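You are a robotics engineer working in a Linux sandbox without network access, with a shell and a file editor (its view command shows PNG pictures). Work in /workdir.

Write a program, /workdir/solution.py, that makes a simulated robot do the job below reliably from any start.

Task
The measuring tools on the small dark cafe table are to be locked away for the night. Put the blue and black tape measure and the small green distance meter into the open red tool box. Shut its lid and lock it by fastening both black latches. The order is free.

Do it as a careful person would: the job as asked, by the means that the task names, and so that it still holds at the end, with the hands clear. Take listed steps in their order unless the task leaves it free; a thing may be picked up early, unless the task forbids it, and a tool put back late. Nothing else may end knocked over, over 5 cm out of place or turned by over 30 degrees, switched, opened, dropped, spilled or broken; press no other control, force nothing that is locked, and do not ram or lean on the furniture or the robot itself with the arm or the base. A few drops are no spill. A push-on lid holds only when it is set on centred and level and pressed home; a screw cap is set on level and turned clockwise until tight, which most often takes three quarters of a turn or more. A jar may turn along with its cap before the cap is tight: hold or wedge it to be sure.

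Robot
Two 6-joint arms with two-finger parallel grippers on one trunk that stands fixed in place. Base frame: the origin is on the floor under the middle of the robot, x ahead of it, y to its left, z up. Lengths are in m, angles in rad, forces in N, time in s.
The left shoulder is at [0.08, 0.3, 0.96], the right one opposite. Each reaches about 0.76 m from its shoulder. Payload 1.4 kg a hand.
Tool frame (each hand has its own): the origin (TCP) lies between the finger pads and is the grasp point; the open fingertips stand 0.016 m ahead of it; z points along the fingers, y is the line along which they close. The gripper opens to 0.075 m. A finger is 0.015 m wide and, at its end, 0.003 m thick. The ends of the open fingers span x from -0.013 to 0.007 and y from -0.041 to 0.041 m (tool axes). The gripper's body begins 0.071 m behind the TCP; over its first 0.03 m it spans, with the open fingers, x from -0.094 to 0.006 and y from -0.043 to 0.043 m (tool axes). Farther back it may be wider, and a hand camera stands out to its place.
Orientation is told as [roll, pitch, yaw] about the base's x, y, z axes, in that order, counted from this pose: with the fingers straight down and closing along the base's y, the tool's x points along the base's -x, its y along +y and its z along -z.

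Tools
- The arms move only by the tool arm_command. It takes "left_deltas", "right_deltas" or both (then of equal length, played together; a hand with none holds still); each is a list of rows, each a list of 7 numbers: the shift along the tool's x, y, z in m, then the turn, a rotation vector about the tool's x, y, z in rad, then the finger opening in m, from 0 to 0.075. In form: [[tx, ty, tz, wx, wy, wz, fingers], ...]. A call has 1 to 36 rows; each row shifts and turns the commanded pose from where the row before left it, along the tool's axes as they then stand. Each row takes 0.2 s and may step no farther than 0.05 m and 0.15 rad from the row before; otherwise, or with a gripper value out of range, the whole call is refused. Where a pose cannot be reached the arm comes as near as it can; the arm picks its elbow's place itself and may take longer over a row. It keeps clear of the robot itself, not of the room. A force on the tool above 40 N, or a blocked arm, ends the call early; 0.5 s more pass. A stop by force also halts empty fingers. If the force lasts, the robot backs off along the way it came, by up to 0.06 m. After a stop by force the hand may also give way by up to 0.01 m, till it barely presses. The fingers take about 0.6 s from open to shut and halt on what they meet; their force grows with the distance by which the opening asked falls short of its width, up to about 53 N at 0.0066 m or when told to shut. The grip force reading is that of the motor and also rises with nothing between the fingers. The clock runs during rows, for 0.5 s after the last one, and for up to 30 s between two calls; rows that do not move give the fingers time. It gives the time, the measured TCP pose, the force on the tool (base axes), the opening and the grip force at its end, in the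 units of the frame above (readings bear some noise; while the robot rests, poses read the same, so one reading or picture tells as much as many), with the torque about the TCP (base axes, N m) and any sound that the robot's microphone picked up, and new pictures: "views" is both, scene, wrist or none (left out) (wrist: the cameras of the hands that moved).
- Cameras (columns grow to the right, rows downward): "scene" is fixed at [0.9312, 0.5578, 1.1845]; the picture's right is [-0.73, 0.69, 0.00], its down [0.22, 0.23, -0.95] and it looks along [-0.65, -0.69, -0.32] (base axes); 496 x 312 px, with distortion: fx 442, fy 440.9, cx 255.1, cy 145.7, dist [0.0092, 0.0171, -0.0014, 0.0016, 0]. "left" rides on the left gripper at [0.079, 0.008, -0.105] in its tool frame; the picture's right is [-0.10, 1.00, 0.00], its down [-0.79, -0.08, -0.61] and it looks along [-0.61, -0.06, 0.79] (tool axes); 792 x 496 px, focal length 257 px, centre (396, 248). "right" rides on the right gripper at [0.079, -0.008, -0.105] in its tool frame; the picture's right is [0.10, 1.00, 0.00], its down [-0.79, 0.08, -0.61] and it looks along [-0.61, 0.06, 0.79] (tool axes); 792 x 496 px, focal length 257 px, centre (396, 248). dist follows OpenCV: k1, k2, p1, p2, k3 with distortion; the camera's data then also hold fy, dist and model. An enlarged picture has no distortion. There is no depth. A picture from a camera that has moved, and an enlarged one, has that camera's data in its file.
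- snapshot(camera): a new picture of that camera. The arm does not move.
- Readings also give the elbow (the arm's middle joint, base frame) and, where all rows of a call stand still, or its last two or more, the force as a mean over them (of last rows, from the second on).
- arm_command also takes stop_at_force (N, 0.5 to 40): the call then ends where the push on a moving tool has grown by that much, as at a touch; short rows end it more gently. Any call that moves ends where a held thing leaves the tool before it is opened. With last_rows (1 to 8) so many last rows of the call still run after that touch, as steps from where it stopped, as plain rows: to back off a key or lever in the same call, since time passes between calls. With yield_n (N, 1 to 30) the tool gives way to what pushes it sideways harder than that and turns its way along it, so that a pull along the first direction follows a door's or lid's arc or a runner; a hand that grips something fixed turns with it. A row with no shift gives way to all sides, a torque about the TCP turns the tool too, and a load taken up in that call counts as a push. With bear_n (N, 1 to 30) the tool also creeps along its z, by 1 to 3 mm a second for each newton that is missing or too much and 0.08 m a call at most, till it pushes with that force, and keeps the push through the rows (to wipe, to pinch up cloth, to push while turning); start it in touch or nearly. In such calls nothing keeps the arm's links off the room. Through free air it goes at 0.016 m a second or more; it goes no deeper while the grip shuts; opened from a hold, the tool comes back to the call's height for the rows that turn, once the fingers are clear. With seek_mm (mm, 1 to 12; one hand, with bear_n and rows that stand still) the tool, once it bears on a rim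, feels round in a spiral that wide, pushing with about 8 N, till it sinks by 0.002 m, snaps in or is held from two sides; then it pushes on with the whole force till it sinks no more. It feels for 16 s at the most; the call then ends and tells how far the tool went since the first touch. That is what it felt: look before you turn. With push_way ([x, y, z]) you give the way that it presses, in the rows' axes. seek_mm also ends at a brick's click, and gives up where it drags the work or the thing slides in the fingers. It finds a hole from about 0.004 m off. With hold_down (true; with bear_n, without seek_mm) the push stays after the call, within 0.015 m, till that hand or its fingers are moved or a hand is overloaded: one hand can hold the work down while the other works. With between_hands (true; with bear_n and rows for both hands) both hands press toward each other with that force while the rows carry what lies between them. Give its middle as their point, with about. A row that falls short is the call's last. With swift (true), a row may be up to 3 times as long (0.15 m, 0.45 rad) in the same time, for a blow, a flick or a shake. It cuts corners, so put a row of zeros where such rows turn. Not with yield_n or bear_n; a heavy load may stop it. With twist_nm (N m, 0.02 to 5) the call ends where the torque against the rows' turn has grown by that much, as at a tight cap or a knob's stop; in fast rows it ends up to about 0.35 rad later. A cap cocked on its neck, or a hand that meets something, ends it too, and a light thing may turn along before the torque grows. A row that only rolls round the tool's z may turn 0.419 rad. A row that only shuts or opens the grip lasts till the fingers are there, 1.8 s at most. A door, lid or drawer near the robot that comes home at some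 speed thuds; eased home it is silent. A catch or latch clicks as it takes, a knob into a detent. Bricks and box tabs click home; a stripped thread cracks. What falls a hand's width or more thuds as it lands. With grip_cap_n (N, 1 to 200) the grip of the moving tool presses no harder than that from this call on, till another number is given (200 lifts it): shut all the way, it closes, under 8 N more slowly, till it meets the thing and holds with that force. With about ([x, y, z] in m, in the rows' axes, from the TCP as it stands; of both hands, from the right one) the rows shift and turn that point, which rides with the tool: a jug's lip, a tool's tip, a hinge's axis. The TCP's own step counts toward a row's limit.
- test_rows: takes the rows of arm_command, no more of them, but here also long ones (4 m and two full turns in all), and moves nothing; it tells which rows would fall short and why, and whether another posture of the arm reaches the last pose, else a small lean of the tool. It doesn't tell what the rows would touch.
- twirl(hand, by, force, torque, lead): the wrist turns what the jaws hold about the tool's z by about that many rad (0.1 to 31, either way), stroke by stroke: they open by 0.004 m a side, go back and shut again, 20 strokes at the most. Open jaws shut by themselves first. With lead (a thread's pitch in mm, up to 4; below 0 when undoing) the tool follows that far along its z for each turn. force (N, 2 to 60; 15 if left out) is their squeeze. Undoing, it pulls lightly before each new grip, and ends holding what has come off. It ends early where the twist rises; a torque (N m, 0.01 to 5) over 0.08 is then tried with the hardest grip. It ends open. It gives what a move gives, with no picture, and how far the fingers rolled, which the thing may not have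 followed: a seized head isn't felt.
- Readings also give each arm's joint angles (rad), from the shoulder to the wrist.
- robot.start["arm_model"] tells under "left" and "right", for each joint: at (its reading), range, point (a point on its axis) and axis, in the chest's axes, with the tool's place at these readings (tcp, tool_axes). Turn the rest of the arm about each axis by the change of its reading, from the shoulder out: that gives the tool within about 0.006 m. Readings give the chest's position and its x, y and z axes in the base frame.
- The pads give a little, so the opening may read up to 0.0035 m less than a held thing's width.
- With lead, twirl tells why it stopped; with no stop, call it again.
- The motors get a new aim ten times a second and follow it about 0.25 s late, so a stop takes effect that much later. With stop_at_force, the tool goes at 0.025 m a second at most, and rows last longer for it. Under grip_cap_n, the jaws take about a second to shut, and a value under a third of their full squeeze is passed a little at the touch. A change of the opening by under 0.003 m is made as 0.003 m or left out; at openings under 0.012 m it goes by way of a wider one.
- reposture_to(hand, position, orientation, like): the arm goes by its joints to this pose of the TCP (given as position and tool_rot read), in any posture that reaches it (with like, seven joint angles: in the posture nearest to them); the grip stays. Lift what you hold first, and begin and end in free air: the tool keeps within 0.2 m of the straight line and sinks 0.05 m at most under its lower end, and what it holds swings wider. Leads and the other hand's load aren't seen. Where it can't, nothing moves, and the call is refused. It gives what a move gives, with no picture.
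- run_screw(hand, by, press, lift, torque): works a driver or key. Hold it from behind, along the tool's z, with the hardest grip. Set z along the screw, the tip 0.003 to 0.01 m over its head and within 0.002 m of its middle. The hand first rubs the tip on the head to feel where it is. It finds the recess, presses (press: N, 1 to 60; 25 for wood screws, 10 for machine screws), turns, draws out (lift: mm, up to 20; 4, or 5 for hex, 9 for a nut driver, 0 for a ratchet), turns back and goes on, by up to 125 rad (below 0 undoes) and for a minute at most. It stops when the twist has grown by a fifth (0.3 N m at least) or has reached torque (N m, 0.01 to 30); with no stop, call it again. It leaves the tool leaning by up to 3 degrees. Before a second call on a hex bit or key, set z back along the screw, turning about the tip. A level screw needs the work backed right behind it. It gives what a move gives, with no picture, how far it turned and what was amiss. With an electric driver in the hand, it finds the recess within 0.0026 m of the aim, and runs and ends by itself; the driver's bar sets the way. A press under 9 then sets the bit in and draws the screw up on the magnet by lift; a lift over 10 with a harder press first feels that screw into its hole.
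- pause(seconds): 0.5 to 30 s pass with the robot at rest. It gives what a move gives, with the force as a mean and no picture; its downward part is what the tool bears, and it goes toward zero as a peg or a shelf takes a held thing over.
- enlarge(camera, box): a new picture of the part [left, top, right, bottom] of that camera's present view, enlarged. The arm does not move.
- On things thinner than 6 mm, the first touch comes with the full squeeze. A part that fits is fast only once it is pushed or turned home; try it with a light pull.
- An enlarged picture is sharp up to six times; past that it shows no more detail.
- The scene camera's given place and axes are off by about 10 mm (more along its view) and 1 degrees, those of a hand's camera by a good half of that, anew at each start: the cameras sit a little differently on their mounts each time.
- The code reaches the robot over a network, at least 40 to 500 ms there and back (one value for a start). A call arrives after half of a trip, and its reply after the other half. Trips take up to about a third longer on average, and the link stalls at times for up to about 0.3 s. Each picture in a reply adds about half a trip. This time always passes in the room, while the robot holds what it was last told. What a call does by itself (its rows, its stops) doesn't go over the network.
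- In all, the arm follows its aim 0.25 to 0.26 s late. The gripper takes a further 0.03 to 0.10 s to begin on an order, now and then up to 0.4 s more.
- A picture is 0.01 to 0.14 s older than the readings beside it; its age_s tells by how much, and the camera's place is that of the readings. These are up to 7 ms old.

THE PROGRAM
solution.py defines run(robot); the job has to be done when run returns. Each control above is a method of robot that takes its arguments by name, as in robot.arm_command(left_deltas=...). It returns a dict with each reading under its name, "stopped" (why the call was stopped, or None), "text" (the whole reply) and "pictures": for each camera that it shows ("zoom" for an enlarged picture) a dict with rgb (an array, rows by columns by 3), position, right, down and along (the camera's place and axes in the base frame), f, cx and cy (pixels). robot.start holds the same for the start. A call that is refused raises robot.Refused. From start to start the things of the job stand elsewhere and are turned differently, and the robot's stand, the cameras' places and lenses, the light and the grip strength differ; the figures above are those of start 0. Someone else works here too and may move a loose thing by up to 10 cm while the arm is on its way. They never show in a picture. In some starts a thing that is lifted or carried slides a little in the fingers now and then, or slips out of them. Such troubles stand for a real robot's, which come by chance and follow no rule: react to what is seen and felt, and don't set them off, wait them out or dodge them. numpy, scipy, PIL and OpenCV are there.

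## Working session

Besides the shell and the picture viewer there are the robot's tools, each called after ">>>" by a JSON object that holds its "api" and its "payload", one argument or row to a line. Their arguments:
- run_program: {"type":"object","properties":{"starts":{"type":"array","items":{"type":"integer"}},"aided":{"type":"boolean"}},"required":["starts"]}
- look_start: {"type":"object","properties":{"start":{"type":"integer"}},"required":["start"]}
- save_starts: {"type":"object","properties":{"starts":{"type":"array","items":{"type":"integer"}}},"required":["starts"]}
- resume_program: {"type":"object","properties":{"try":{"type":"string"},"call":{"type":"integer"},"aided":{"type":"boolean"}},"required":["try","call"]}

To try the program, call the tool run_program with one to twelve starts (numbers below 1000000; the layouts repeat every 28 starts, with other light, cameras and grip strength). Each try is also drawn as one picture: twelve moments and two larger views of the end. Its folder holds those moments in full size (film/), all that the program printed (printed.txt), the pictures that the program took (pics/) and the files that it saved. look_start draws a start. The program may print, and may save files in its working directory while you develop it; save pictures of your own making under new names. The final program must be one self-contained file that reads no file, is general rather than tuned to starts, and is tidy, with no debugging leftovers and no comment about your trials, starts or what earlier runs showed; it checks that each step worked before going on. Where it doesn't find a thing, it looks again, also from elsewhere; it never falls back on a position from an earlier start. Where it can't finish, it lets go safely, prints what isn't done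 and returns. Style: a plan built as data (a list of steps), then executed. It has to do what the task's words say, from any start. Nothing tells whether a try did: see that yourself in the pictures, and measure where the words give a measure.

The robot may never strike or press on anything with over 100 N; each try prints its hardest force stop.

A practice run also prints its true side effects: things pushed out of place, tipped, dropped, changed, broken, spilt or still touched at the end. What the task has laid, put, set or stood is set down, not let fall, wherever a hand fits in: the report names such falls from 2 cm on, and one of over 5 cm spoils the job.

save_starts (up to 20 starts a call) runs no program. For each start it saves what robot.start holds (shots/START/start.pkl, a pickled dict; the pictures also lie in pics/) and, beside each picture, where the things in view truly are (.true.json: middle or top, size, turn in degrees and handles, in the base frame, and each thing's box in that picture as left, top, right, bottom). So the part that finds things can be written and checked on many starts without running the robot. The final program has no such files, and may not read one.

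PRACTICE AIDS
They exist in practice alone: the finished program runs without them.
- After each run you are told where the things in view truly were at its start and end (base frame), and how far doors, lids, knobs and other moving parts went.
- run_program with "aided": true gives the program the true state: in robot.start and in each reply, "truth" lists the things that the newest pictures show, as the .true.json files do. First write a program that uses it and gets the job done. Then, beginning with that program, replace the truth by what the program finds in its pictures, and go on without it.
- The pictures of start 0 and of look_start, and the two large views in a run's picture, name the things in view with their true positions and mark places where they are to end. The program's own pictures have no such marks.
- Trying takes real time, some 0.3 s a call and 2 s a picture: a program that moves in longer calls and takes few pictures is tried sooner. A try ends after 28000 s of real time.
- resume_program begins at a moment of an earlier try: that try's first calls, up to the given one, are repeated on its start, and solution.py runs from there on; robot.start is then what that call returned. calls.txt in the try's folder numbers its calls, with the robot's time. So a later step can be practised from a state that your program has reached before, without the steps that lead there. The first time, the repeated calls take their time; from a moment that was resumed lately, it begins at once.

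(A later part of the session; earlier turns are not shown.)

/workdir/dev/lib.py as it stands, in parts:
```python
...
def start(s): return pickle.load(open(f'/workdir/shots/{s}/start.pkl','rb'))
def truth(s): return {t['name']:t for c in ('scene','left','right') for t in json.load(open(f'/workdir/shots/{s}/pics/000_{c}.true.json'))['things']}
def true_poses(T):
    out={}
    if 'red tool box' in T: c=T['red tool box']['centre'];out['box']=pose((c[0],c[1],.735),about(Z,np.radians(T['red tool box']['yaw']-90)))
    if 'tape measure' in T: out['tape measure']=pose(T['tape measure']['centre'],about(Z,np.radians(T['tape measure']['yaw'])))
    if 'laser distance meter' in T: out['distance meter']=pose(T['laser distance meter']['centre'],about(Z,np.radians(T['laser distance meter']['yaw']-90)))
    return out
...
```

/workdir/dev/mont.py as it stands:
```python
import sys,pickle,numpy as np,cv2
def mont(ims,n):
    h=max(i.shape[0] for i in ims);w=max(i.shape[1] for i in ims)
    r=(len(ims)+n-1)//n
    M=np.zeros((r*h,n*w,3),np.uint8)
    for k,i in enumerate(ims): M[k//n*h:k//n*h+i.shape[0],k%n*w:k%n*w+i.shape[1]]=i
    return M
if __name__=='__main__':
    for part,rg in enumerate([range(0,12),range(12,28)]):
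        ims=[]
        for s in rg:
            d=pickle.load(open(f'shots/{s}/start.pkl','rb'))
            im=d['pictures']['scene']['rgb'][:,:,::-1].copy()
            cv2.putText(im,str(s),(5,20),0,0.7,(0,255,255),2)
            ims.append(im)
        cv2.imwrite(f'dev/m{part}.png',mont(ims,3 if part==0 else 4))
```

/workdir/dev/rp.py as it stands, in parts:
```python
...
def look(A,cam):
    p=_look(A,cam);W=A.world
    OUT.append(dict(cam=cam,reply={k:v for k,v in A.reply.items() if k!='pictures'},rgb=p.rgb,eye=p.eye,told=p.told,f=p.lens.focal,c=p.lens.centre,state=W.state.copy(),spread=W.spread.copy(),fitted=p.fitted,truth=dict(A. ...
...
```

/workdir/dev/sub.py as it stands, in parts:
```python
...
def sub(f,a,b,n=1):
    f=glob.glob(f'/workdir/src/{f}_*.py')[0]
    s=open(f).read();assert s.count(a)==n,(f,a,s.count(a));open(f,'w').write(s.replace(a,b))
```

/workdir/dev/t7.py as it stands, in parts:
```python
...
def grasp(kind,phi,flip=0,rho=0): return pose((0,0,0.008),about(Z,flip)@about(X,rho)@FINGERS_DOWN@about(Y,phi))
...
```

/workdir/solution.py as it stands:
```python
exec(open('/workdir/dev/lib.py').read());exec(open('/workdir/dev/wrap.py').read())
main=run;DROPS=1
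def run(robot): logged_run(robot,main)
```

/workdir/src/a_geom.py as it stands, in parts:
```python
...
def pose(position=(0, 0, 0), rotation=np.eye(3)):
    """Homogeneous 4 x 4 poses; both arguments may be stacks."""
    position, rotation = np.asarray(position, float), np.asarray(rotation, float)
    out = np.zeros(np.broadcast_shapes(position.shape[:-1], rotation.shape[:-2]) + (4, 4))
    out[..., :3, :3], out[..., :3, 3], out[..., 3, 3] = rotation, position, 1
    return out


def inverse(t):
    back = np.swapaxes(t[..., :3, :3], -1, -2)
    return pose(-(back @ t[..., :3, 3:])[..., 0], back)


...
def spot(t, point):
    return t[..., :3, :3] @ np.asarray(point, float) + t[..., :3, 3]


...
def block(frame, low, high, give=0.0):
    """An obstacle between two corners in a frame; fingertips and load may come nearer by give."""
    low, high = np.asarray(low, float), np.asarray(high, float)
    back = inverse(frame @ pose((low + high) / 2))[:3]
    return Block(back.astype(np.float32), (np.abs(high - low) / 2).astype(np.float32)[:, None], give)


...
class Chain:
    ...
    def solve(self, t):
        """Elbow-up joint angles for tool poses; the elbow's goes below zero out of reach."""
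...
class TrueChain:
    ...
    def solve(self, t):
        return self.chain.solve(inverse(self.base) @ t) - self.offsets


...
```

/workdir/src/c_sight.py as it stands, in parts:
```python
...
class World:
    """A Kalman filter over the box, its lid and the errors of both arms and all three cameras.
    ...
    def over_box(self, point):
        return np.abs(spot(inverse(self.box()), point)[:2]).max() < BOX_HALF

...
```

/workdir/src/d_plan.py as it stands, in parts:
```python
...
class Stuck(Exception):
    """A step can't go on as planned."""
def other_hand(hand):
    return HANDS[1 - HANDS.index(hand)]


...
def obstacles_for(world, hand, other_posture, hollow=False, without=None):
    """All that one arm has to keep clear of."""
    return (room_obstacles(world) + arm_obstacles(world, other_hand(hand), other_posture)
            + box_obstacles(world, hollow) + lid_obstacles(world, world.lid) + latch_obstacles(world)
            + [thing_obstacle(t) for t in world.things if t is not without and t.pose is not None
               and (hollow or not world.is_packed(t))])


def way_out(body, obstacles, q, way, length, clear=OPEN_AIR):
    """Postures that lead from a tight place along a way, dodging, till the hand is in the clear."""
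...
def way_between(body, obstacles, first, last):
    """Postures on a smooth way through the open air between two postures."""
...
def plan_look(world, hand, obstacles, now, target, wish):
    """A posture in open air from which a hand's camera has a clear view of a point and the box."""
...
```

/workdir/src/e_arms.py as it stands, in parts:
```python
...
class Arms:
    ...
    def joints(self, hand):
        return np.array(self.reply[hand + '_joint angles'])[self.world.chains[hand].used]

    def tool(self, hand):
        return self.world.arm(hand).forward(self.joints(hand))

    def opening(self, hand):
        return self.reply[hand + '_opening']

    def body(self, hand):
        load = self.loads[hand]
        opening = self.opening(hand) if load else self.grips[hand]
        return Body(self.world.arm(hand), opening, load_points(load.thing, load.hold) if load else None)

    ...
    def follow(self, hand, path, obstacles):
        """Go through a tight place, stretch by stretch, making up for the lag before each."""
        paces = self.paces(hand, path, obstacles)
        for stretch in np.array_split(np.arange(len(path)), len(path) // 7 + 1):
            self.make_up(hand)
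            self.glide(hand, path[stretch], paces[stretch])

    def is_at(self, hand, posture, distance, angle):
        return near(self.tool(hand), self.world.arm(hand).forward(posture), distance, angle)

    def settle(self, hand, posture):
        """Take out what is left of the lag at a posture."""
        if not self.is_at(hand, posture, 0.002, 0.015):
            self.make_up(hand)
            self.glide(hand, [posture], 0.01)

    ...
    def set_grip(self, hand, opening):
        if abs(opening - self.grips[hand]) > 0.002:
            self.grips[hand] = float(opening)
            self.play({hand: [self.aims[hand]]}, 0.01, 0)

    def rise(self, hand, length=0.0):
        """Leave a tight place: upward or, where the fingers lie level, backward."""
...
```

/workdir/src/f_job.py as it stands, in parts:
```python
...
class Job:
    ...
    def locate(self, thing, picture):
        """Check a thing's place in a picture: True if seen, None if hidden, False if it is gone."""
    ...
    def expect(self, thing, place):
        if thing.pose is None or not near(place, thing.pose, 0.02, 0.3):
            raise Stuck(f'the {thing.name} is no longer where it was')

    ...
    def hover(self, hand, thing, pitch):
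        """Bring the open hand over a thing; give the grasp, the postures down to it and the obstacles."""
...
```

```bash
cd /workdir && cat src/a_geom.py; cat dev/wrap.py; cat dev/sm.py; cat dev/t2.sh; cat dev/lib.py
```

```text
"""Lock the tape measure and the distance meter into the red tool box."""
import math
from collections import namedtuple
from contextlib import ExitStack, contextmanager, suppress
from functools import partial

import cv2
import numpy as np
from scipy import ndimage
from scipy.optimize import least_squares
from scipy.spatial import ConvexHull
from scipy.spatial.transform import Rotation

# ---------------------------------------------------------------- geometry

X, Y, Z = np.eye(3)
FINGERS_DOWN = np.diag([-1.0, 1.0, -1.0])
DICE = np.random.default_rng(0)


def turn(vector):
    """Rotation matrices of one or many rotation vectors."""
    return Rotation.from_rotvec(vector).as_matrix()


def turn_of(matrix):
    """Rotation vectors of one or many rotation matrices."""
    return Rotation.from_matrix(matrix).as_rotvec()


def about(axis, angle):
    """Rotation matrices about a unit axis by one or many angles."""
    k = np.array([[0, -axis[2], axis[1]], [axis[2], 0, -axis[0]], [-axis[1], axis[0], 0]])
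    angle = np.asarray(angle, float)[..., None, None]
    return np.eye(3) + np.sin(angle) * k + (1 - np.cos(angle)) * (k @ k)


def pose(position=(0, 0, 0), rotation=np.eye(3)):
    """Homogeneous 4 x 4 poses; both arguments may be stacks."""
    position, rotation = np.asarray(position, float), np.asarray(rotation, float)
    out = np.zeros(np.broadcast_shapes(position.shape[:-1], rotation.shape[:-2]) + (4, 4))
    out[..., :3, :3], out[..., :3, 3], out[..., 3, 3] = rotation, position, 1
    return out


def inverse(t):
    back = np.swapaxes(t[..., :3, :3], -1, -2)
    return pose(-(back @ t[..., :3, 3:])[..., 0], back)


def carry(t, points):
    """Points (n x 3) of a frame, seen from outside; t may be a stack."""
    return np.asarray(points, float) @ np.swapaxes(t[..., :3, :3], -1, -2) + t[..., None, :3, 3]


def spot(t, point):
    return t[..., :3, :3] @ np.asarray(point, float) + t[..., :3, 3]


def shifted(t, offset):
    return pose(t[..., :3, 3] + offset, t[..., :3, :3])


def nudge(six):
    """The small pose of a shift (three numbers) and a turn (three more)."""
    return pose(six[..., :3], turn(six[..., 3:6]))


def six_of(t):
    return np.concatenate([t[..., :3, 3], turn_of(t[..., :3, :3])], -1)


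def near(a, b, distance, angle):
    """Whether two poses are within a distance and an angle of each other."""
    shift, swing = np.linalg.norm(six_of(inverse(a) @ b).reshape(2, 3), axis=1)
    return shift < distance and swing < angle


def wrapped(angle):
    return (angle + np.pi) % (2 * np.pi) - np.pi


def unit(vector):
    vector = np.asarray(vector, float)
    return vector / np.linalg.norm(vector, axis=-1, keepdims=True)


def along_lines(corners, spacing, closed=False):
    """Points along a chain of straight lines."""
    corners = np.asarray(corners, float)
    if closed:
        corners = np.vstack([corners, corners[:1]])
    out = [] if closed else [corners[:1]]
    for a, b in zip(corners[:-1], corners[1:]):
        out.append(np.linspace(a, b, int(np.linalg.norm(b - a) / spacing) + 2)[1:])
    return np.vstack(out)


def search(cost, mean, spread, rounds=14, count=60):
    """The least cost, and where it is, by sampling ever closer round the best samples."""
    mean, spread = np.array(mean, float), np.array(spread, float)
    best = (cost(mean[None])[0], mean)
    for _ in range(rounds):
        samples = mean + spread * DICE.standard_normal((count, len(mean)))
        samples[0] = best[1]
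        costs = cost(samples)
        good = np.argsort(costs)[:count // 6]
        best = (costs[good[0]], samples[good[0]])
        mean, spread = samples[good].mean(0), 0.55 * spread + 0.45 * samples[good].std(0)
    return best


def explore(cost, low, high, count=4000):
    """Like search, but between bounds and from the best few of a wide scatter."""
    low, high = np.array(low, float), np.array(high, float)
    samples = DICE.uniform(low, high, (count, len(low)))
    found = sorted(zip(cost(samples), samples), key=lambda f: f[0])
    for keep, share, rounds in ((10, 0.1, 5), (3, 0.05, 10)):
        found = sorted((search(lambda x: cost(x.clip(low, high)), where, (high - low) * share, rounds, 42)
                        for _, where in found[:keep]), key=lambda f: f[0])
    return found[0][0], found[0][1].clip(low, high)


Block = namedtuple('Block', 'back half give')


def block(frame, low, high, give=0.0):
    """An obstacle between two corners in a frame; fingertips and load may come nearer by give."""
    low, high = np.asarray(low, float), np.asarray(high, float)
    back = inverse(frame @ pose((low + high) / 2))[:3]
    return Block(back.astype(np.float32), (np.abs(high - low) / 2).astype(np.float32)[:, None], give)


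def block_points(low, high, spacing):
    """Points along the twelve edges of a block."""
    (x0, y0, z0), (x1, y1, z1) = low, high
    ring = [(x0, y0), (x1, y0), (x1, y1), (x0, y1)]
    rings = [along_lines([(x, y, z) for x, y in ring], spacing, True) for z in (z0, z1)]
    posts = [along_lines([(x, y, z0), (x, y, z1)], spacing)[1:-1] for x, y in ring]
    return np.vstack(rings + posts)


def distance_to(obstacle, points):
    """Signed distances from a block to points, given as four rows x, y, z, 1."""
    over = np.abs(obstacle.back @ points) - obstacle.half
    inside = np.minimum(np.maximum(np.maximum(over[0], over[1]), over[2]), 0)
    np.maximum(over, 0, out=over)
    return np.sqrt(over[0] ** 2 + over[1] ** 2 + over[2] ** 2) + inside


# ---------------------------------------------------------------- the arm and the hand

WIDE = 0.075
FINGERTIP = 0.016
JOINT_STIFFNESS = np.array([60.0, 60.0, 60.0, 25.0, 25.0, 10.0])


class Chain:
    """Kinematics of one arm, with all joints at zero as the reference posture."""

    def __init__(self, model, chest):
        self.used = [i for i, axis in enumerate(model['axis']) if np.linalg.norm(axis) > 0.5]
        self.limits = np.array(model['range'])[self.used]
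        self.axes = unit(np.array(model['axis'])[self.used])
        self.points = np.array(model['point'])[self.used] + chest
        tool_axes = Rotation.from_matrix(np.array(model['tool_axes']).T).as_matrix()
        self.tool = pose(np.array(model['tcp']) + chest, tool_axes)
        links = self.links(-np.array(model['at'])[self.used])
        self.axes = np.round(np.einsum('kij,kj->ki', links[:, :3, :3], self.axes))
        self.points = np.array([spot(link, p) for link, p in zip(links, self.points)])
        self.tool = links[5] @ self.tool
        self.wrist = self.points[5] + self.axes[5] * ((self.points[4] - self.points[5]) @ self.axes[5])

    def links(self, q):
        """How each link has moved from the reference posture: (..., 6, 4, 4)."""
        out, total = [], np.eye(4)
        for i, (axis, point) in enumerate(zip(self.axes, self.points)):
            rotation = about(axis, q[..., i])
            total = total @ pose(point - rotation @ point, rotation)
            out.append(total)
        return np.stack(out, -3)

    def forward(self, q):
        return self.links(np.asarray(q, float))[..., 5, :, :] @ self.tool

    def solve(self, t):
        """Elbow-up joint angles for tool poses; the elbow's goes below zero out of reach."""
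        moved = t @ inverse(self.tool)
        wrist = spot(moved, self.wrist) - self.points[0]
        heading = np.arctan2(wrist[..., 1], wrist[..., 0])
        rotation = about(Z, -heading) @ moved[..., :3, :3]
        pointing = rotation @ self.tool[:3, 2]
        pitch = np.arctan2(pointing[..., 0], pointing[..., 2]) % (2 * np.pi)
        pitch = np.where(pitch > 1.6 * np.pi, pitch - 2 * np.pi, pitch)
        swing = np.arccos(np.clip(pointing[..., 1] * self.tool[1, 2], -1, 1))
        shoulder = self.points[1] - self.points[0]
        upper, fore = self.points[2] - self.points[1], self.points[3] - self.points[2]
        neck = self.wrist[2] - self.points[3][2]
        out = np.hypot(wrist[..., 0], wrist[..., 1]) - shoulder[0] - neck * np.sin(pitch)
        up = wrist[..., 2] - shoulder[2] - neck * np.cos(pitch)
        a, b = math.hypot(upper[0], upper[2]), math.hypot(fore[0], fore[2])
        cosine = (out ** 2 + up ** 2 - a * a - b * b) / (2 * a * b)
        bend = np.arccos(np.clip(cosine, -1, 1))
        lean = np.arctan2(out, up) - np.arctan2(b * np.sin(bend), a + b * np.cos(bend))
        elbow = bend - math.atan2(fore[0], fore[2])
        rest = about(self.axes[4], -swing) @ about(Y, -pitch) @ rotation
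        roll = np.arctan2((rest @ X) @ np.cross(self.axes[5], X), rest[..., 0, 0])
        return np.stack([heading * self.axes[0][2], lean, np.where(cosine > 1, 1 - cosine, elbow),
                         wrapped(pitch - lean - elbow), swing, roll], -1)

    def straining(self, q, force):
        """The joint angles to aim at, for the soft joints to press with the fingertips at a posture."""
        links, tip = self.links(q), spot(self.forward(q), FINGERTIP * Z)
        axes = np.einsum('kij,kj->ki', links[:, :3, :3], self.axes)
        pivots = np.einsum('kij,kj->ki', links[:, :3, :3], self.points) + links[:, :3, 3]
        return q + np.cross(axes, tip - pivots) @ force / JOINT_STIFFNESS

    def room(self):
        """Joint limits, with the elbow kept from straightening."""
        limits = self.limits.copy()
        limits[2, 0] = 0.5
        return limits

    def slack(self, q):
        """How far the tightest joint is from its limit."""
        limits = self.room()
        return np.minimum(q - limits[:, 0], limits[:, 1] - q).min(-1)


class TrueChain:
    """An arm as it really stands: its shoulder is off, and so is each joint's reading."""

    def __init__(self, chain, errors):
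        self.chain, self.offsets = chain, errors[..., 6:12]
        self.base = pose(chain.points[0]) @ nudge(errors[..., :6]) @ pose(-chain.points[0])
        self.tool, self.points, self.wrist = chain.tool, chain.points, chain.wrist
        self.room, self.slack = chain.room, chain.slack

    def links(self, q):
        return self.base @ self.chain.links(q + self.offsets)

    def forward(self, q):
        return self.base @ self.chain.forward(q + self.offsets)

    def solve(self, t):
        return self.chain.solve(inverse(self.base) @ t) - self.offsets


def finger_corners(opening, side):
    """The inner and the outer outline of one finger in the tool frame."""
    outline = np.array([(0.007, 0.016, 0.003), (-0.008, 0.016, 0.003), (-0.05, -0.02, 0.014),
                        (-0.094, -0.042, 0.022), (-0.094, -0.062, 0.023), (0.007, -0.062, 0.024),
                        (0.007, -0.045, 0.024)])
    x, z, thick = outline.T
    return (np.c_[x, np.full(len(x), side * opening / 2), z],
            np.c_[x, side * (opening / 2 + thick), z])


class Body:
    """The hand, the arm and what the hand holds, as small balls that ride on the links."""

    def __init__(self, arm, opening, load=None, upper_arm=False):
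        parts = []
        for side in (-1, 1):
            inner, outer = finger_corners(opening, side)
            parts += [(along_lines(inner[:4], 0.012), 0.0), (along_lines(outer, 0.011, True), 0.0),
                      (along_lines([inner[0], inner[6]], 0.012), 0.0)]
        parts.append((block_points((-0.088, -0.037, -0.078), (0.0, 0.037, -0.068), 0.013), 0.006))
        parts.append((along_lines([(-0.044, 0, -0.1), (-0.044, 0, -0.19)], 0.015), 0.031))
        parts.append((along_lines([(-0.01, 0, -0.107), (0.075, 0, -0.107)], 0.01), 0.008))
        side = np.sign(arm.points[0][1])
        parts.append((np.array([(0.089, side * y, -0.11) for y in (0.0, 0.012)]), 0.019))
        tips = [points[:, 2] > -0.025 for points, _ in parts]
        if load is not None:
            parts.append((load, 0.0))
            tips.append(np.ones(len(load), bool))
        balls = [(5, carry(arm.tool, points), radius) for points, radius in parts]
        motor = arm.wrist - np.outer([0.05, 0.065, 0.078], X)
        balls.append((3, motor, 0.036))
        balls.append((3, along_lines([arm.points[3], motor[0]], 0.025), 0.036))
        balls.append((2, along_lines([arm.points[2], arm.points[3]], 0.025), 0.04))
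        if upper_arm:
            balls.append((1, along_lines([arm.points[1], arm.points[2]], 0.03), 0.04))
        self.arm = arm
        self.link = np.concatenate([np.full(len(p), k) for k, p, _ in balls])
        self.centres = np.vstack([p for _, p, _ in balls])
        self.radii = np.concatenate([np.full(len(p), r, np.float32) for _, p, r in balls])
        self.tips = np.zeros(len(self.link), np.float32)
        self.tips[:sum(map(len, tips))] = np.concatenate(tips)

    def placed(self, q):
        links = self.arm.links(q)
        out = np.empty(links.shape[:-3] + self.centres.shape)
        for k in np.unique(self.link):
            out[..., self.link == k, :] = carry(links[..., k, :, :], self.centres[self.link == k])
        return out

    def gaps(self, q, obstacles):
        """The distance from each obstacle (columns) in each posture (rows)."""
        q = np.atleast_2d(q)
        out = np.empty((len(q), len(obstacles)))
        for i in range(0, len(q), 60):
            points = np.ones((4, len(q[i:i + 60]) * len(self.link)), np.float32)
            points[:3] = self.placed(q[i:i + 60]).reshape(-1, 3).T
            for k, obstacle in enumerate(obstacles):
                distances = distance_to(obstacle, points).reshape(-1, len(self.link))
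                out[i:i + 60, k] = (distances + (obstacle.give * self.tips - self.radii)).min(1)
        return out

    def crowding(self, q, obstacles, scale=0.008):
        """A cost for postures: 1 at a touch or at a joint's limit, and fading with distance."""
        slack = self.arm.slack(q)
        cost = np.where(slack > 0, np.exp(-np.abs(slack) / 0.02), 50 - 50 * slack)
        gaps = self.gaps(q[slack > 0], obstacles) / scale
        cost[slack > 0] += np.where(gaps > 0, np.exp(-np.abs(gaps)), 1 - gaps).sum(1)
        return cost
# dev wrapper: logs all calls (replayable), writes a trace file and overlays
import traceback
class Logged:
    def __init__(s,robot,replay=None):
        s._r=robot;s._log=[];s._replay=replay;s.start=robot.start if robot else replay[0][2];s._log.append(('start',{},s.start));s.Refused=getattr(robot,'Refused',ValueError);s._truth={t['name']:t for t in s.start.get('truth',[]) if 'centre' in t}
    def __getattr__(s,name):
        def call(**kw):
            if s._replay:
                if len(s._log)>=len(s._replay): raise SystemExit('replay over')
                n,k,r=s._replay[len(s._log)]
                if n!=name: raise SystemExit(f'replay diverged at {len(s._log)} {n} {name}')
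            else:
                if name=='arm_command' and DROPS: kw=drop(kw)
                r=getattr(s._r,name)(**kw)
            s._log.append((name,kw,r))
            for t in [t for t in r.get('truth',[]) if 'centre' in t]:
                o=s._truth.get(t['name']);s._truth[t['name']]=t
                if o and t['name'] in('tape measure','laser distance meter','red tool box') and 'left_position' in r:
                    d=np.subtract(t['centre'],o['centre']);dy=(t['yaw']-o['yaw']+90)%180-90
                    if (np.linalg.norm(d)>.008 or abs(dy)>6) and min(np.linalg.norm(np.subtract(t['centre'],r[h+'_position'])) for h in HANDS)>.045: T('MOVED',t['name'],(d*1000).round(),round(dy))
            if name=='arm_command':
                h='left' if 'left_deltas' in kw else 'right';odd=[l for l in r['text'].split('\n') if not l.startswith(('time','left_','right_','chest','left joints','right joints','truth'))]
                T(f"#{len(s._log)-1} t{r['time']:.0f} {h[0]} n{len(kw[h+'_deltas'])} p{np.array(r[h+'_position'])*100} F{np.array(r[h+'_force'])} o{r[h+'_opening']}",r['stopped'] or '',*[o[:200] for o in odd],depth=2)
            return r
        return call
TR=[];DROPS=0;ARMS=[];RNG=np.random.default_rng(int(time.time()*1000)%100000);DROPPED=set()
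def drop(kw):
    # practice only: lets the held thing go once on its way, to try the recovery
    A=ARMS[-1] if ARMS else None
    for h in HANDS:
        if A and A.loads[h] and h+'_deltas' in kw and A.loads[h].thing.name not in DROPPED and any(f.name=='travel' for f in traceback.extract_stack()):
            rows=[list(r) for r in kw[h+'_deltas']]
            if len(rows)<8: continue
            DROPPED.add(A.loads[h].thing.name);k=int(RNG.integers(1,len(rows)-1));rows=rows[:k+2]
            for r in rows[k:]: r[6]=min(.075,A.loads[h].width+.008)
            A.robot._r.arm_command(**{h+'_deltas':rows});T('PRINT DROP',k,len(kw[h+'_deltas']));C=A.world.chains[h];P=C.forward(A.aims[h])
            for r in rows: P=P@nudge(np.array(r[:6]))
            A.resync=(h,C.solve(P))
            return {h+'_deltas':[[0]*7]*3}
    return kw
def T(*a,depth=0):
    st=[f.name for f in traceback.extract_stack() if '/src/f_' in f.filename or '/src/g_e' in f.filename]
    TR.append(' '.join(map(str,a))+('  <'+'/'.join(st[-2:])+'>' if depth else ''))
PICS=[];FR=[]
def instrument(L):
    def wrap(cls,name,after):
        f=getattr(cls,name)
        def g(self,*a,**k):
            r=f(self,*a,**k);after(self,r,*a,**k);return r
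        setattr(cls,name,g)
    def err(W,t):
        TP=true_poses(L._truth)
        if t.pose is None: return 'None'
        b=spot(inverse(W.box()),t.pose[:3,3])*1000;out=f'at {b.round()} up{np.argmax(np.abs(t.pose[2,:3]))}'
        if t.name in TP and 'box' in TP:
            P=W.box()@inverse(TP['box'])@TP[t.name];R=P[:3,:3].T@t.pose[:3,:3]
            out+=f' err {((t.pose-P)[:3,3]*1000).round()} {(np.degrees(np.arctan2(R[1,0],R[0,0]))+90)%180-90:.0f}'
        return out
    def aft(what):
        def f(W,r,t,p):
            T(f'   {what} {t.name[0]} {p.camera} {r} {np.array(getattr(p,"note",0))} {err(W,t)}')
            if PICS and PICS[-1][0] is p: PICS[-1][2]=overlay(W,p)
        return f
    wrap(World,'confirm',aft('confirm'));wrap(World,'discover',aft('discover'))
    def latch(W,r,p,side):
        t=L._truth.get('red tool box %s latch'%('first','second')[side>0],{});T(f'   latch {side} {r} {np.array(p.note)} true',t.get('now'))
    wrap(World,'measure_latch',latch)
    def strained(A,r,postures,forces):
        W=A.world;T('   strain',*[f"{h[0]} tip{(spot(inverse(W.box())@A.tool(h),(0,0,FINGERTIP))*1000).round()} ask{(f@W.box()[:3,:3]).round()} F{(np.array(A.reply.get(h+'_mean force',A.reply[h+'_force']))@W.box()[:3,:3]).round()}" for h,f in forces.items()])
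    wrap(Arms,'strain',strained)
    def glided(A,r,h,path,paces):
        W=A.world;e=six_of(inverse(W.arm(h).forward(path[-1]))@A.tool(h));TR[-1]+=f" e{((A.tool(h)-W.arm(h).forward(path[-1]))[:3,3]*1000).round().astype(int)} {np.degrees(np.linalg.norm(e[3:])):.0f}"
    wrap(Arms,'glide',glided)
    import builtins
    globals()['print']=lambda *a:(builtins.print(*a),T('PRINT',*a))
    def looked(A,p,cam):
        W=A.world;T(f'#{len(L._log)-1} look {cam} {p.fitted} {np.array(getattr(p,"note",0))} box {W.state[:3]*1000} {np.degrees(W.state[3:5])}',depth=1);PICS.append([p,len(L._log)-1,overlay(W,p)]);FR.append(dict(cam=cam,k=len(L._log)-1,reply={k:v for k,v in A.reply.items() if k not in('pictures','truth')},eye=p.eye,state=W.state.copy(),spread=W.spread.copy(),fitted=p.fitted,truth=dict(L._truth),poses=[t.pose for t in W.things],latches=dict(W.latches),held={h:l and (l.thing.name,l.hold) for h,l in A.loads.items()}))
    wrap(Arms,'look',looked)
    wrap(Arms,'__init__',lambda A,*a:ARMS.append(A))
    def played(A,r,*a,**k):
        h=A.__dict__.pop('resync',None)
        if h: h,q=h;A.sags[h],A.drags[h]=np.zeros((2,6));A.aims[h]=q;A.surveyed.discard(h)
    wrap(Arms,'play',played)
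    g=globals()
    for n in('plan_transfer','plan_sharing','plan_staging','plan_packing'):
        def mk(f,n):
            def w(*a,**k):
                r=f(*a,**k)
                if '/src/d_' not in traceback.extract_stack()[-2].filename: T('  ',n,'%.2f'%r.cost,*((a[1].name,r.grasp.hand,'%.2f pitch %.2f'%(r.grasp.cost,r.grasp.pitch),r.packer) if n=='plan_transfer' else (r.posture,)))
                return r
            return w
        g[n]=mk(g[n],n)
def finish(L,save=True):
    import os
    open('trace.txt','w').write('\n'.join(TR)+'\n');os.makedirs('ov',exist_ok=True)
    for p,k,im in PICS: cv2.imwrite(f'ov/{k:03d}{p.camera[0]}.jpg',im)
    if save: pickle.dump(L._log,open('log.pkl','wb'));pickle.dump(FR,open('frames.pkl','wb'))
def logged_run(robot,main,replay=None):
    L=Logged(robot,replay);instrument(L);t0=time.process_time()
    try: main(L)
    except Exception: e=traceback.format_exc();T(e);print(e[-600:])
    finally: T('cpu %.0f'%(time.process_time()-t0));finish(L,replay is None)
import sys,re,glob
import numpy as np
for d in sorted(glob.glob(f'/workdir/runs/{sys.argv[1]}*'),key=lambda d:int(d.split('start')[1])):
    try: L=open(d+'/trace.txt').read().split('\n')
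    except FileNotFoundError: continue
    out=[];sv='';k='';lat=[];ge=[];plans=[]
    for l in L:
        m=re.match(r'#(\d+)',l);k=m.group(1) if m else k;l=re.sub(' +',' ',l).strip()
        if l.startswith('latch'):
            n=re.findall(r'-?[\d.]+',l.split('[')[1]);lat.append(f"{'' if 'True' in l else '?'}{float(n[2]):.1f}/{l.split()[-1]}")
        elif l.startswith('plan_'): plans.append(l[5]+l[6]+l.split()[1]+(l.split()[4][0]+('>' if 'None' not in l else '') if 'transfer' in l else ''))
        elif l.startswith(('PRINT','Trace','File','MOVED')) and 'Both tools' not in l or 'Error' in l: out.append(f'#{k} {l[:110]}')
        elif l.startswith('#') and re.search('stopped|reach|heard: (?!click|thud <shut_lid)',l): out.append(re.sub(r' p\[.*?\]','',l)[:170])
        elif l.startswith(('confirm','discover')):
            e=re.search(r'err \[(.*?)\] (-?\d+)',l);big=e and (np.abs(np.array(e.group(1).split(),float)).max()>6 or abs(int(e.group(2)))>6)
            if int(k or 0)>2 and(big and ' True' in l or l.startswith('discover') and ' True' in l and int(k)>8): out.append(f'#{k} {l[:100]}')
        if 'survey' in l and ' look ' in l: sv+=l.split()[2][0] if 'True' in l else l.split()[2][0].upper()
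        e=re.search(r' e\[(.*?)\]',l)
        if e: ge.append(np.abs(np.array(e.group(1).split(),float)).max())
    print(d.split('/')[-1],'calls',k,L[-2],sv,' '.join(plans),'| latch',' '.join(lat),'| maxe',max(ge,default=0))
    for o in out[:int(sys.argv[2]) if len(sys.argv)>2 else 10]: print('    ',o)
# t2.sh RUN FROM TO
sed -e 's/  */ /g' -e 's/ box \[.*//' runs/$1/trace.txt | awk -v a=$2 -v b=$3 '/^#/{k=substr($1,2)+0} k>=a&&k<b' | cut -c1-${4:-125}
import sys,pickle,time,json,glob
sys.path.insert(0,'/workdir/dev')
for _f in sorted(glob.glob('/workdir/src/[a-y]_*.py')): exec(compile(open(_f).read(),_f,'exec'))
from mont import mont
np.set_printoptions(precision=2,suppress=True,linewidth=190)
def start(s): return pickle.load(open(f'/workdir/shots/{s}/start.pkl','rb'))
def truth(s): return {t['name']:t for c in ('scene','left','right') for t in json.load(open(f'/workdir/shots/{s}/pics/000_{c}.true.json'))['things']}
def true_poses(T):
    out={}
    if 'red tool box' in T: c=T['red tool box']['centre'];out['box']=pose((c[0],c[1],.735),about(Z,np.radians(T['red tool box']['yaw']-90)))
    if 'tape measure' in T: out['tape measure']=pose(T['tape measure']['centre'],about(Z,np.radians(T['tape measure']['yaw'])))
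    if 'laser distance meter' in T: out['distance meter']=pose(T['laser distance meter']['centre'],about(Z,np.radians(T['laser distance meter']['yaw']-90)))
    return out
def overlay(W,p,sc=1):
    im=p.rgb[:,:,::-1].copy();m=W.robot_mask(p,p.lens,p.eye);im[m>0]=im[m>0]//2+50
    T=inverse(p.eye)@W.box();part,pts,_=W.outline_marks(p,m,W.state)
    for k,q in zip(part,pts): cv2.circle(im,tuple(p.lens.pixels(spot(T@(lid_frame(W.lid) if k else np.eye(4)),q)).round().astype(int)),1,(0,255,255),-1)
    for t in W.things:
        if t.pose is not None:
            for q in carry(inverse(p.eye)@t.pose,block_points(-t.half,t.half,.008)):
                if q[2]>.02: cv2.circle(im,tuple(p.lens.pixels(q).round().astype(int)),1,(255,0,255),-1)
    return cv2.resize(im,None,fx=sc,fy=sc,interpolation=cv2.INTER_AREA)
```

```bash
cd /workdir && ls runs | tail -30 | tr '\n' ' '; echo; sh dev/t2.sh $(ls runs | grep '^019.*start39') 6 20 170; grep -l MOVED runs/01[678]*/trace.txt
```

```text
016_start12 016_start13 016_start14 016_start15 016_start6 016_start8 017_start14 017_start16 017_start17 017_start18 017_start19 017_start20 017_start21 017_start22 018_start23 018_start24 018_start25 018_start26 018_start27 018_start28 018_start29 018_start30 018_start31 018_start32 019_start33 019_start35 019_start37 019_start39 019_start41 019_start43 
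#6 t14 l n21 p[38.29 19.02 94.49] F[ 0.7 1.2 -0.4] o0.075 <survey/look_from>
#7 look left True [165. 1. 5.66]
 confirm d left True [ 0.91 894.13] at [244. -90. 14.] up2 err [-1. 1. 0.] -1
 confirm t left True [ 0.85 928.32] at [228. 27. 34.] up2 err [1. 1. 1.] 1
 plan_transfer 0.35 distance meter left 0.12 pitch 0.30 None
#8 t22 r n3 p[ 39.21 -30.28 90.53] F[3.3 0.6 0.1] o0.075 <pack/take> e[-1 0 -1] 0
#9 t25 r n9 p[ 22.99 -40.47 98.26] F[ 1.4 1.4 -1.6] o0.075 <pack/take>
#10 t30 l n20 p[39.33 15.97 82.43] F[-4.6 1.5 1.3] o0.075 <take/hover>
#11 look left True [47. 1. 1.07]
 confirm d left True [ 0.91 3963.2 ] at [244. -90. 14.] up2 err [-1. 0. 0.] -0
 confirm d left True [ 0.91 3957.55] at [244. -90. 14.] up2 err [-1. 0. 0.] -0
 confirm t left True [ 0.83 600.18] at [228. 27. 34.] up2 err [0. 1. 1.] 1
MOVED laser distance meter [ 29. -48. 0.] -4
#12 t32 l n5 p[39.93 14.84 79.2 ] F[-5.4 1.3 1. ] o0.075 <pack/take> e[-2 -1 -1] 0
#13 t34 l n5 p[40.52 15.03 78.34] F[-5.4 1.1 8.1] o0.075 <pack/take> e[-4 -1 19] 3
#14 t36 l n4 p[40.54 15.01 78.25] F[-2.6 3.4 14.2] o0.0747 <pack/take> e[-4 -1 18] 2
#15 t37 l n1 p[41.98 12.85 78.51] F[ 2.4 -1.7 14.3] o0.0 <pack/take>
MOVED laser distance meter [ 6. -13. 0.] 4
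#16 t39 l n1 p[40.88 14.08 78.21] F[ 2.4 1.6 14. ] o0.0744 <pack/take>
MOVED laser distance meter [-7. 6. 0.] -5
#17 t41 l n8 p[38.44 17.03 81.46] F[ 1.4 -0.8 -1.2] o0.0747 <pack/take> e[ -2 8 -29] 3
PRINT put the distance meter into the box: the fingers missed the distance meter
#18 look scene True [213. 0.85 0.34]
#19 look left True [47. 0.96 1.87]
 discover d left False [ 0.78 2177.23] None
runs/016_start15/trace.txt
runs/016_start8/trace.txt
runs/017_start17/trace.txt
runs/017_start20/trace.txt
runs/017_start22/trace.txt
runs/018_start23/trace.txt
runs/018_start26/trace.txt
runs/018_start27/trace.txt
```

```bash
cd /workdir && for f in $(grep -l MOVED runs/01[6789]*/trace.txt); do echo == $f; sed -e 's/  */ /g' $f | grep -v '^ \(confirm\|discover\|plan\)' | grep -v ' look ' | grep -B1 -A1 -m1 MOVED | cut -c1-130; done; ls runs/019_start39; grep -i -h "moved\|someone" runs/019_start39/*.txt | head
```

```text
== runs/016_start15/trace.txt
#25 t64 r n4 p[25.09 12.28 80.01] F[ 3. 5.7 -4.2] o0.0318 <put/set_down> e[ 2 -2 -11] 1
MOVED tape measure [ 50. -9. -28.] 13
#26 t67 r n17 p[32.23 10.75 91.59] F[1.2 1.4 0.9] o0.0 stopped in row 5 (right hand): the held thing left the tool; the commanded 
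== runs/016_start8/trace.txt
#47 t116 l n1 p[50.56 -0.76 79.51] F[ 0.7 0.4 -0.1] o0.049 <put/set_down>
MOVED tape measure [-6. 6. -1.] -2
#48 t118 l n8 p[49.31 0.62 84.09] F[-0.5 -0.2 -2.2] o0.049 <put/set_down> e[-4 6 -3] 2
== runs/017_start17/trace.txt
#31 t75 l n1 p[56.76 -3.18 93.21] F[ 5.4 -5.5 1.2] o0.0748 <take/hover>
MOVED laser distance meter [-18. -89. 0.] 2
#32 t82 l n33 p[35.61 20.34 81.57] F[ 5.4 -1.4 -0.7] o0.0748 <take/hover>
== runs/017_start20/trace.txt
#20 t45 l n3 p[33.33 5.92 85.05] F[ 0.3 -0.2 -4.5] o0.0317 <put/set_down> e[-1 0 -1] 0
MOVED tape measure [ 30. -28. -96.] -74
#21 t47 l n13 p[37.9 6.27 94.8 ] F[-0.7 0. 0. ] o0.0 stopped in row 4 (left hand): the held thing left the tool; the commanded pos
== runs/017_start22/trace.txt
#9 t43 r n7 p[ 23.02 -40.42 98.1 ] F[ 1.6 -0.6 -1. ] o0.075 <pack/take>
MOVED laser distance meter [-61. -2. 0.] 3
#10 t49 l n24 p[47.01 11.75 81.66] F[-1.3 0.6 1.2] o0.075 <take/hover>
== runs/018_start23/trace.txt
#45 t111 r n1 p[27.8 0.98 77.5 ] F[1.8 2.2 0.2] o0.0316 <pack/take>
MOVED tape measure [-9. 18. 1.] -1
#46 t113 r n5 p[27.29 2.07 82.16] F[ 0. 0. -2.2] o0.0313 <put/set_down> e[-1 2 -3] 1
== runs/018_start26/trace.txt
#44 t121 l n7 p[58.73 -1.32 83.74] F[-7.1 5.3 -0.3] o0.0495 <put/set_down> e[3 0 1] 1
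MOVED tape measure [ 33. -16. 0.] -5
#45 t124 l n8 p[61.69 -2.78 83.2 ] F[-8.3 6.3 7.7] o0.0495 <put/set_down> e[22 -9 56] 9
== runs/018_start27/trace.txt
#58 t154 r n8 p[ 56.39 -14.74 83.19] F[6. 2.8 0.6] o0.0513 <put/set_down> e[ 0 0 -1] 1
MOVED tape measure [28. 5. 0.] 5
#59 t158 r n14 p[ 60.14 -13.43 83.33] F[ 1.7 1.7 11.6] o0.051 <put/set_down> e[19 -5 61] 7
== runs/019_start33/trace.txt
PRINT DROP 19 36
MOVED laser distance meter [264. 112. -48.] -22
#22 t74 r n3 p[ 48.85 1.76 108.32] F[2.2 3.3 1.1] o0.0 <put/set_down>
== runs/019_start35/trace.txt
PRINT DROP 31 34
MOVED tape measure [ 337. -87. -114.] 76
#20 t61 l n3 p[53.18 -4.06 96. ] F[-2.5 1.5 -0.2] o0.0 <put/set_down>
== runs/019_start37/trace.txt
PRINT DROP 4 17
MOVED tape measure [-45. 85. -50.] 16
#19 t42 l n3 p[42.45 9.57 96.28] F[-2.8 3.2 -0.9] o0.0 <put/set_down>
== runs/019_start39/trace.txt
#10 t30 l n20 p[39.33 15.97 82.43] F[-4.6 1.5 1.3] o0.075 <take/hover>
MOVED laser distance meter [ 29. -48. 0.] -4
#12 t32 l n5 p[39.93 14.84 79.2 ] F[-5.4 1.3 1. ] o0.075 <pack/take> e[-2 -1 -1] 0
== runs/019_start41/trace.txt
PRINT DROP 15 24
MOVED laser distance meter [ 242. -234. -19.] -6
#16 t48 l n3 p[ 53.25 -7.32 102.59] F[-5.5 5. -3.2] o0.0 <put/set_down>
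== runs/019_start43/trace.txt
PRINT DROP 5 8
MOVED laser distance meter [ -8. 45. -36.] -42
#16 t42 l n3 p[36.61 20.3 79.81] F[ 2.1 -1.1 0. ] o0.0 <put/set_down>
calls.txt
film
film.png
frames.pkl
log.pkl
ov
pics
printed.txt
solution.py
trace.txt
MOVED laser distance meter [ 29. -48.   0.] -4
MOVED laser distance meter [  6. -13.   0.] 4
MOVED laser distance meter [-7.  6.  0.] -5
MOVED laser distance meter [  0.  42. -31.] -12
MOVED tape measure [ 272. -186.  -88.] -86
```

```bash
cd /workdir/dev && cat sub.py && cat > /tmp/e1.py <<'EOF'
from sub import sub
sub('e', '''        return obstacles_for(self.world, hand, self.joints(other_hand(hand)), hollow, without)
''', '''        return obstacles_for(self.world, hand, self.joints(other_hand(hand)), hollow, without)

    def is_wary(self, hand):
        """Whether an empty hand has to reckon with a thing that may stand anywhere on the table."""
        return not self.loads[hand] and any(thing.pose is None for thing in self.world.things)

    def travel_obstacles(self, hand):
        anywhere = block(self.world.box(), (TABLE_X[0], TABLE_Y[0], 0), (TABLE_X[1], TABLE_Y[1], 0.05))
        return self.obstacles(hand) + [anywhere] * self.is_wary(hand)
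''')
sub('e', '''            obstacles = self.obstacles(hand)
            path = way_between(''', '''            obstacles = self.travel_obstacles(hand)
            path = way_between(''')
sub('e', '''        depth = self.world.box()[2, 3] + BOX_HEIGHT + 0.04 - tool[2, 3]
        hollow = self.world.over_box(tool[:3, 3]) and depth > -0.02 and self.world.lid > 0.8
        way = Z if hollow or self.loads[hand] or tool[2, 2] < -0.6 else -tool[:3, 2]
        obstacles = self.obstacles(hand, hollow)
        path = way_out(self.body(hand), obstacles, self.joints(hand), way, max(length, hollow * depth))
''', '''        height = tool[2, 3] - self.world.box()[2, 3]
        hollow = self.world.over_box(tool[:3, 3]) and height < BOX_HEIGHT + 0.06 and self.world.lid > 0.8
        if hollow or self.is_wary(hand):
            length = max(length, (BOX_HEIGHT + 0.04 if hollow else 0.11) - height)
        way = Z if length or tool[2, 2] < -0.6 or self.loads[hand] else -tool[:3, 2]
        obstacles = self.obstacles(hand, hollow)
        path = way_out(self.body(hand), obstacles, self.joints(hand), way, length)
''')
sub('f', '''plan_look(self.world, hand, arms.obstacles(hand), arms.joints(hand), target, wish))''',
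 '''plan_look(self.world, hand, arms.travel_obstacles(hand), arms.joints(hand), target, wish))''')
sub('f', '''        """Bring the open hand over a thing; give the grasp, the postures down to it and the obstacles."""''',
'''        """Bring the open hand over a thing; give the grasp, the way down in the thing's frame, the obstacles."""''')
sub('f', '''        return grasp, world.arm(hand).solve(thing.pose @ tools), obstacles
''', '''        return grasp, tools, obstacles

    def descend(self, hand, thing, tools, obstacles):
        """Lower the open fingers round a thing, and look after each stretch whether it is still there."""
        world, arms, first = self.world, self.arms, thing.pose
        for stretch in np.array_split(tools[1:], math.ceil(len(tools) / 3)):
            postures = world.arm(hand).solve(thing.pose @ stretch)
            arms.follow(hand, postures, obstacles)
            self.locate(thing, arms.look(hand))
            self.expect(thing, first)
        arms.settle(hand, postures[-1])
        if not arms.is_at(hand, postures[-1], 0.012, 0.1):
            thing.pose = None
            raise Stuck(f'the fingers do not get round the {thing.name}')
''')
sub('f', '''        grasp, descent, obstacles = self.hover(hand, thing, transfer.grasp.pitch)
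        arms.follow(hand, descent, obstacles)
        arms.settle(hand, descent[-1])
''', '''        grasp, tools, obstacles = self.hover(hand, thing, transfer.grasp.pitch)
        self.descend(hand, thing, tools, obstacles)
''')
sub('f', '''        if not width - 0.008 < arms.opening(hand) < width + 0.004:
            arms.set_grip(hand, grasp.opening)
            arms.rise(hand, 0.06)
''', '''        if not width - 0.008 < arms.opening(hand) < width + 0.0065:
            arms.set_grip(hand, grasp.opening)
''')
EOF
python3 /tmp/e1.py 2>&1 || (cp /tmp/e1.py e1_.py && python3 e1_.py; rm e1_.py); grep -n "def descend" ../src/f_job.py
```

```text
import glob
def sub(f,a,b,n=1):
    f=glob.glob(f'/workdir/src/{f}_*.py')[0]
    s=open(f).read();assert s.count(a)==n,(f,a,s.count(a));open(f,'w').write(s.replace(a,b))
Traceback (most recent call last):
  File "/tmp/e1.py", line 1, in <module>
    from sub import sub
ModuleNotFoundError: No module named 'sub'
160:    def descend(self, hand, thing, tools, obstacles):
```

```bash
cd /workdir/dev && python3 - <<'EOF'
from sub import sub
sub('f','np.array_split(tools[1:], math.ceil','np.array_split(tools, math.ceil')
EOF
sed -i 's/DROPS=1/DROPS=0/' ../solution.py
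cat > mc.py <<'EOF'
exec(open('/workdir/dev/lib.py').read())
def world(s):
    W=World(start(s));TP=true_poses(truth(s))
    if len(TP)<3: return None
    B=TP['box'];W.state[:3]=B[:3,3];W.state[3]=math.atan2(B[1,0],B[0,0]);W.state[4]=LID_OPEN
    for t in W.things: t.pose=TP[t.name]
    return W
if __name__=='__main__':
  for s in range(28):
    W=world(s)
    if W: print(s,(W.box()[:2,3]*100).round(),round(np.degrees(W.state[3])),*[(t.name[0],(spot(inverse(W.box()),t.pose[:3,3])[:2]*1000).round().tolist(),round(np.degrees(math.atan2(*(inverse(W.box())@t.pose)[1::-1,0])))%180) for t in W.things])
EOF
export OMP_NUM_THREADS=1 OPENBLAS_NUM_THREADS=1; python3 mc.py; python3 -c "
exec(open('/workdir/dev/lib.py').read())
for k,t in truth(0).items(): print(k,{a:b for a,b in t.items() if a in('centre','size','top','yaw')})"
```

```text
0 [53. -8.] 135 ('t', [286.0, 91.0], 43) ('d', [274.0, 12.0], 0)
1 [53. -8.] 135 ('t', [223.0, 78.0], 26) ('d', [265.0, -78.0], 132)
2 [60. -8.] 135 ('t', [177.0, -30.0], 109) ('d', [264.0, -33.0], 80)
3 [ 50. -11.] 135 ('t', [233.0, -18.0], 137) ('d', [250.0, 82.0], 16)
4 [53. -8.] 135 ('t', [226.0, 82.0], 65) ('d', [305.0, -107.0], 32)
5 [ 57. -11.] 135 ('t', [190.0, -33.0], 20) ('d', [269.0, 108.0], 0)
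6 [ 50. -11.] 135 ('t', [211.0, 1.0], 165) ('d', [325.0, -50.0], 119)
7 [53. -1.] 135 ('t', [211.0, 85.0], 82) ('d', [272.0, -14.0], 88)
8 [50. -4.] 135 ('t', [168.0, 54.0], 66) ('d', [260.0, 14.0], 115)
9 [57. -4.] 135 ('t', [261.0, 88.0], 53) ('d', [307.0, -45.0], 7)
10 [53. -8.] 135 ('t', [201.0, 102.0], 72) ('d', [310.0, -51.0], 159)
11 [53. -8.] 135 ('t', [228.0, 28.0], 159) ('d', [243.0, -91.0], 73)
12 [ 50. -11.] 135 ('t', [214.0, -40.0], 109) ('d', [315.0, -95.0], 116)
13 [53. -8.] 135 ('t', [179.0, 18.0], 41) ('d', [271.0, -21.0], 83)
14 [53. -8.] 135 ('t', [322.0, 76.0], 30) ('d', [270.0, -42.0], 96)
15 [53. -8.] 135 ('t', [329.0, 63.0], 61) ('d', [231.0, -49.0], 25)
16 [53. -8.] 135 ('t', [339.0, 46.0], 174) ('d', [227.0, -50.0], 68)
17 [53. -8.] 135 ('t', [232.0, 23.0], 117) ('d', [323.0, -76.0], 80)
18 [ 57. -11.] 135 ('t', [179.0, 59.0], 22) ('d', [306.0, -91.0], 99)
19 [57. -4.] 135 ('t', [327.0, 13.0], 100) ('d', [236.0, -37.0], 62)
20 [53. -8.] 135 ('t', [235.0, 37.0], 61) ('d', [269.0, -81.0], 60)
21 [53. -8.] 135 ('t', [228.0, 24.0], 128) ('d', [315.0, -23.0], 84)
22 [ 57. -11.] 135 ('t', [344.0, 98.0], 96) ('d', [222.0, -72.0], 112)
23 [ 50. -11.] 135 ('t', [217.0, 80.0], 158) ('d', [214.0, -80.0], 37)
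24 [50. -4.] 135 ('t', [253.0, 76.0], 115) ('d', [321.0, -42.0], 137)
25 [53. -8.] 135 ('t', [204.0, 93.0], 48) ('d', [200.0, -40.0], 162)
26 [57. -4.] 135 ('t', [225.0, 99.0], 73) ('d', [242.0, -37.0], 143)
27 [ 57. -11.] 135 ('t', [344.0, 14.0], 100) ('d', [218.0, -18.0], 165)
tape measure {'centre': [0.264, 0.06, 0.768], 'size': [0.072, 0.032, 0.067], 'yaw': 178.0}
laser distance meter {'centre': [0.328, 0.107, 0.749], 'size': [0.05, 0.115, 0.028], 'yaw': -135.0}
red tool box lid {'centre': [0.615, -0.162, 1.009]}
red tool box first latch {'centre': [0.477, 0.077, 0.863]}
red tool box second latch {'centre': [0.375, -0.024, 0.863]}
measure key {'centre': [0.317, 0.118, 0.768]}
work glove {'centre': [0.692, 0.379, 0.764]}
red tool box {'centre': [0.53, -0.078, 0.81], 'size': [0.24, 0.24, 0.15], 'yaw': -135.0}
open screw box {'centre': [0.82, 0.242, 0.804], 'size': [0.1, 0.102, 0.105], 'yaw': -130.0}
chipboard offcut {'centre': [0.732, 0.279, 0.743], 'size': [0.58, 0.25, 0.017], 'yaw': 137.0}
masking tape roll {'centre': [0.806, -0.396, 0.924], 'size': [0.112, 0.112, 0.036], 'yaw': 135.0}
black flask {'centre': [0.507, -0.709, 1.015], 'size': [0.082, 0.082, 0.29], 'yaw': 135.0}
crumpled cloth {'centre': [0.723, -0.595, 0.902], 'size': [0.144, 0.134, 0.064], 'yaw': 165.0}
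```

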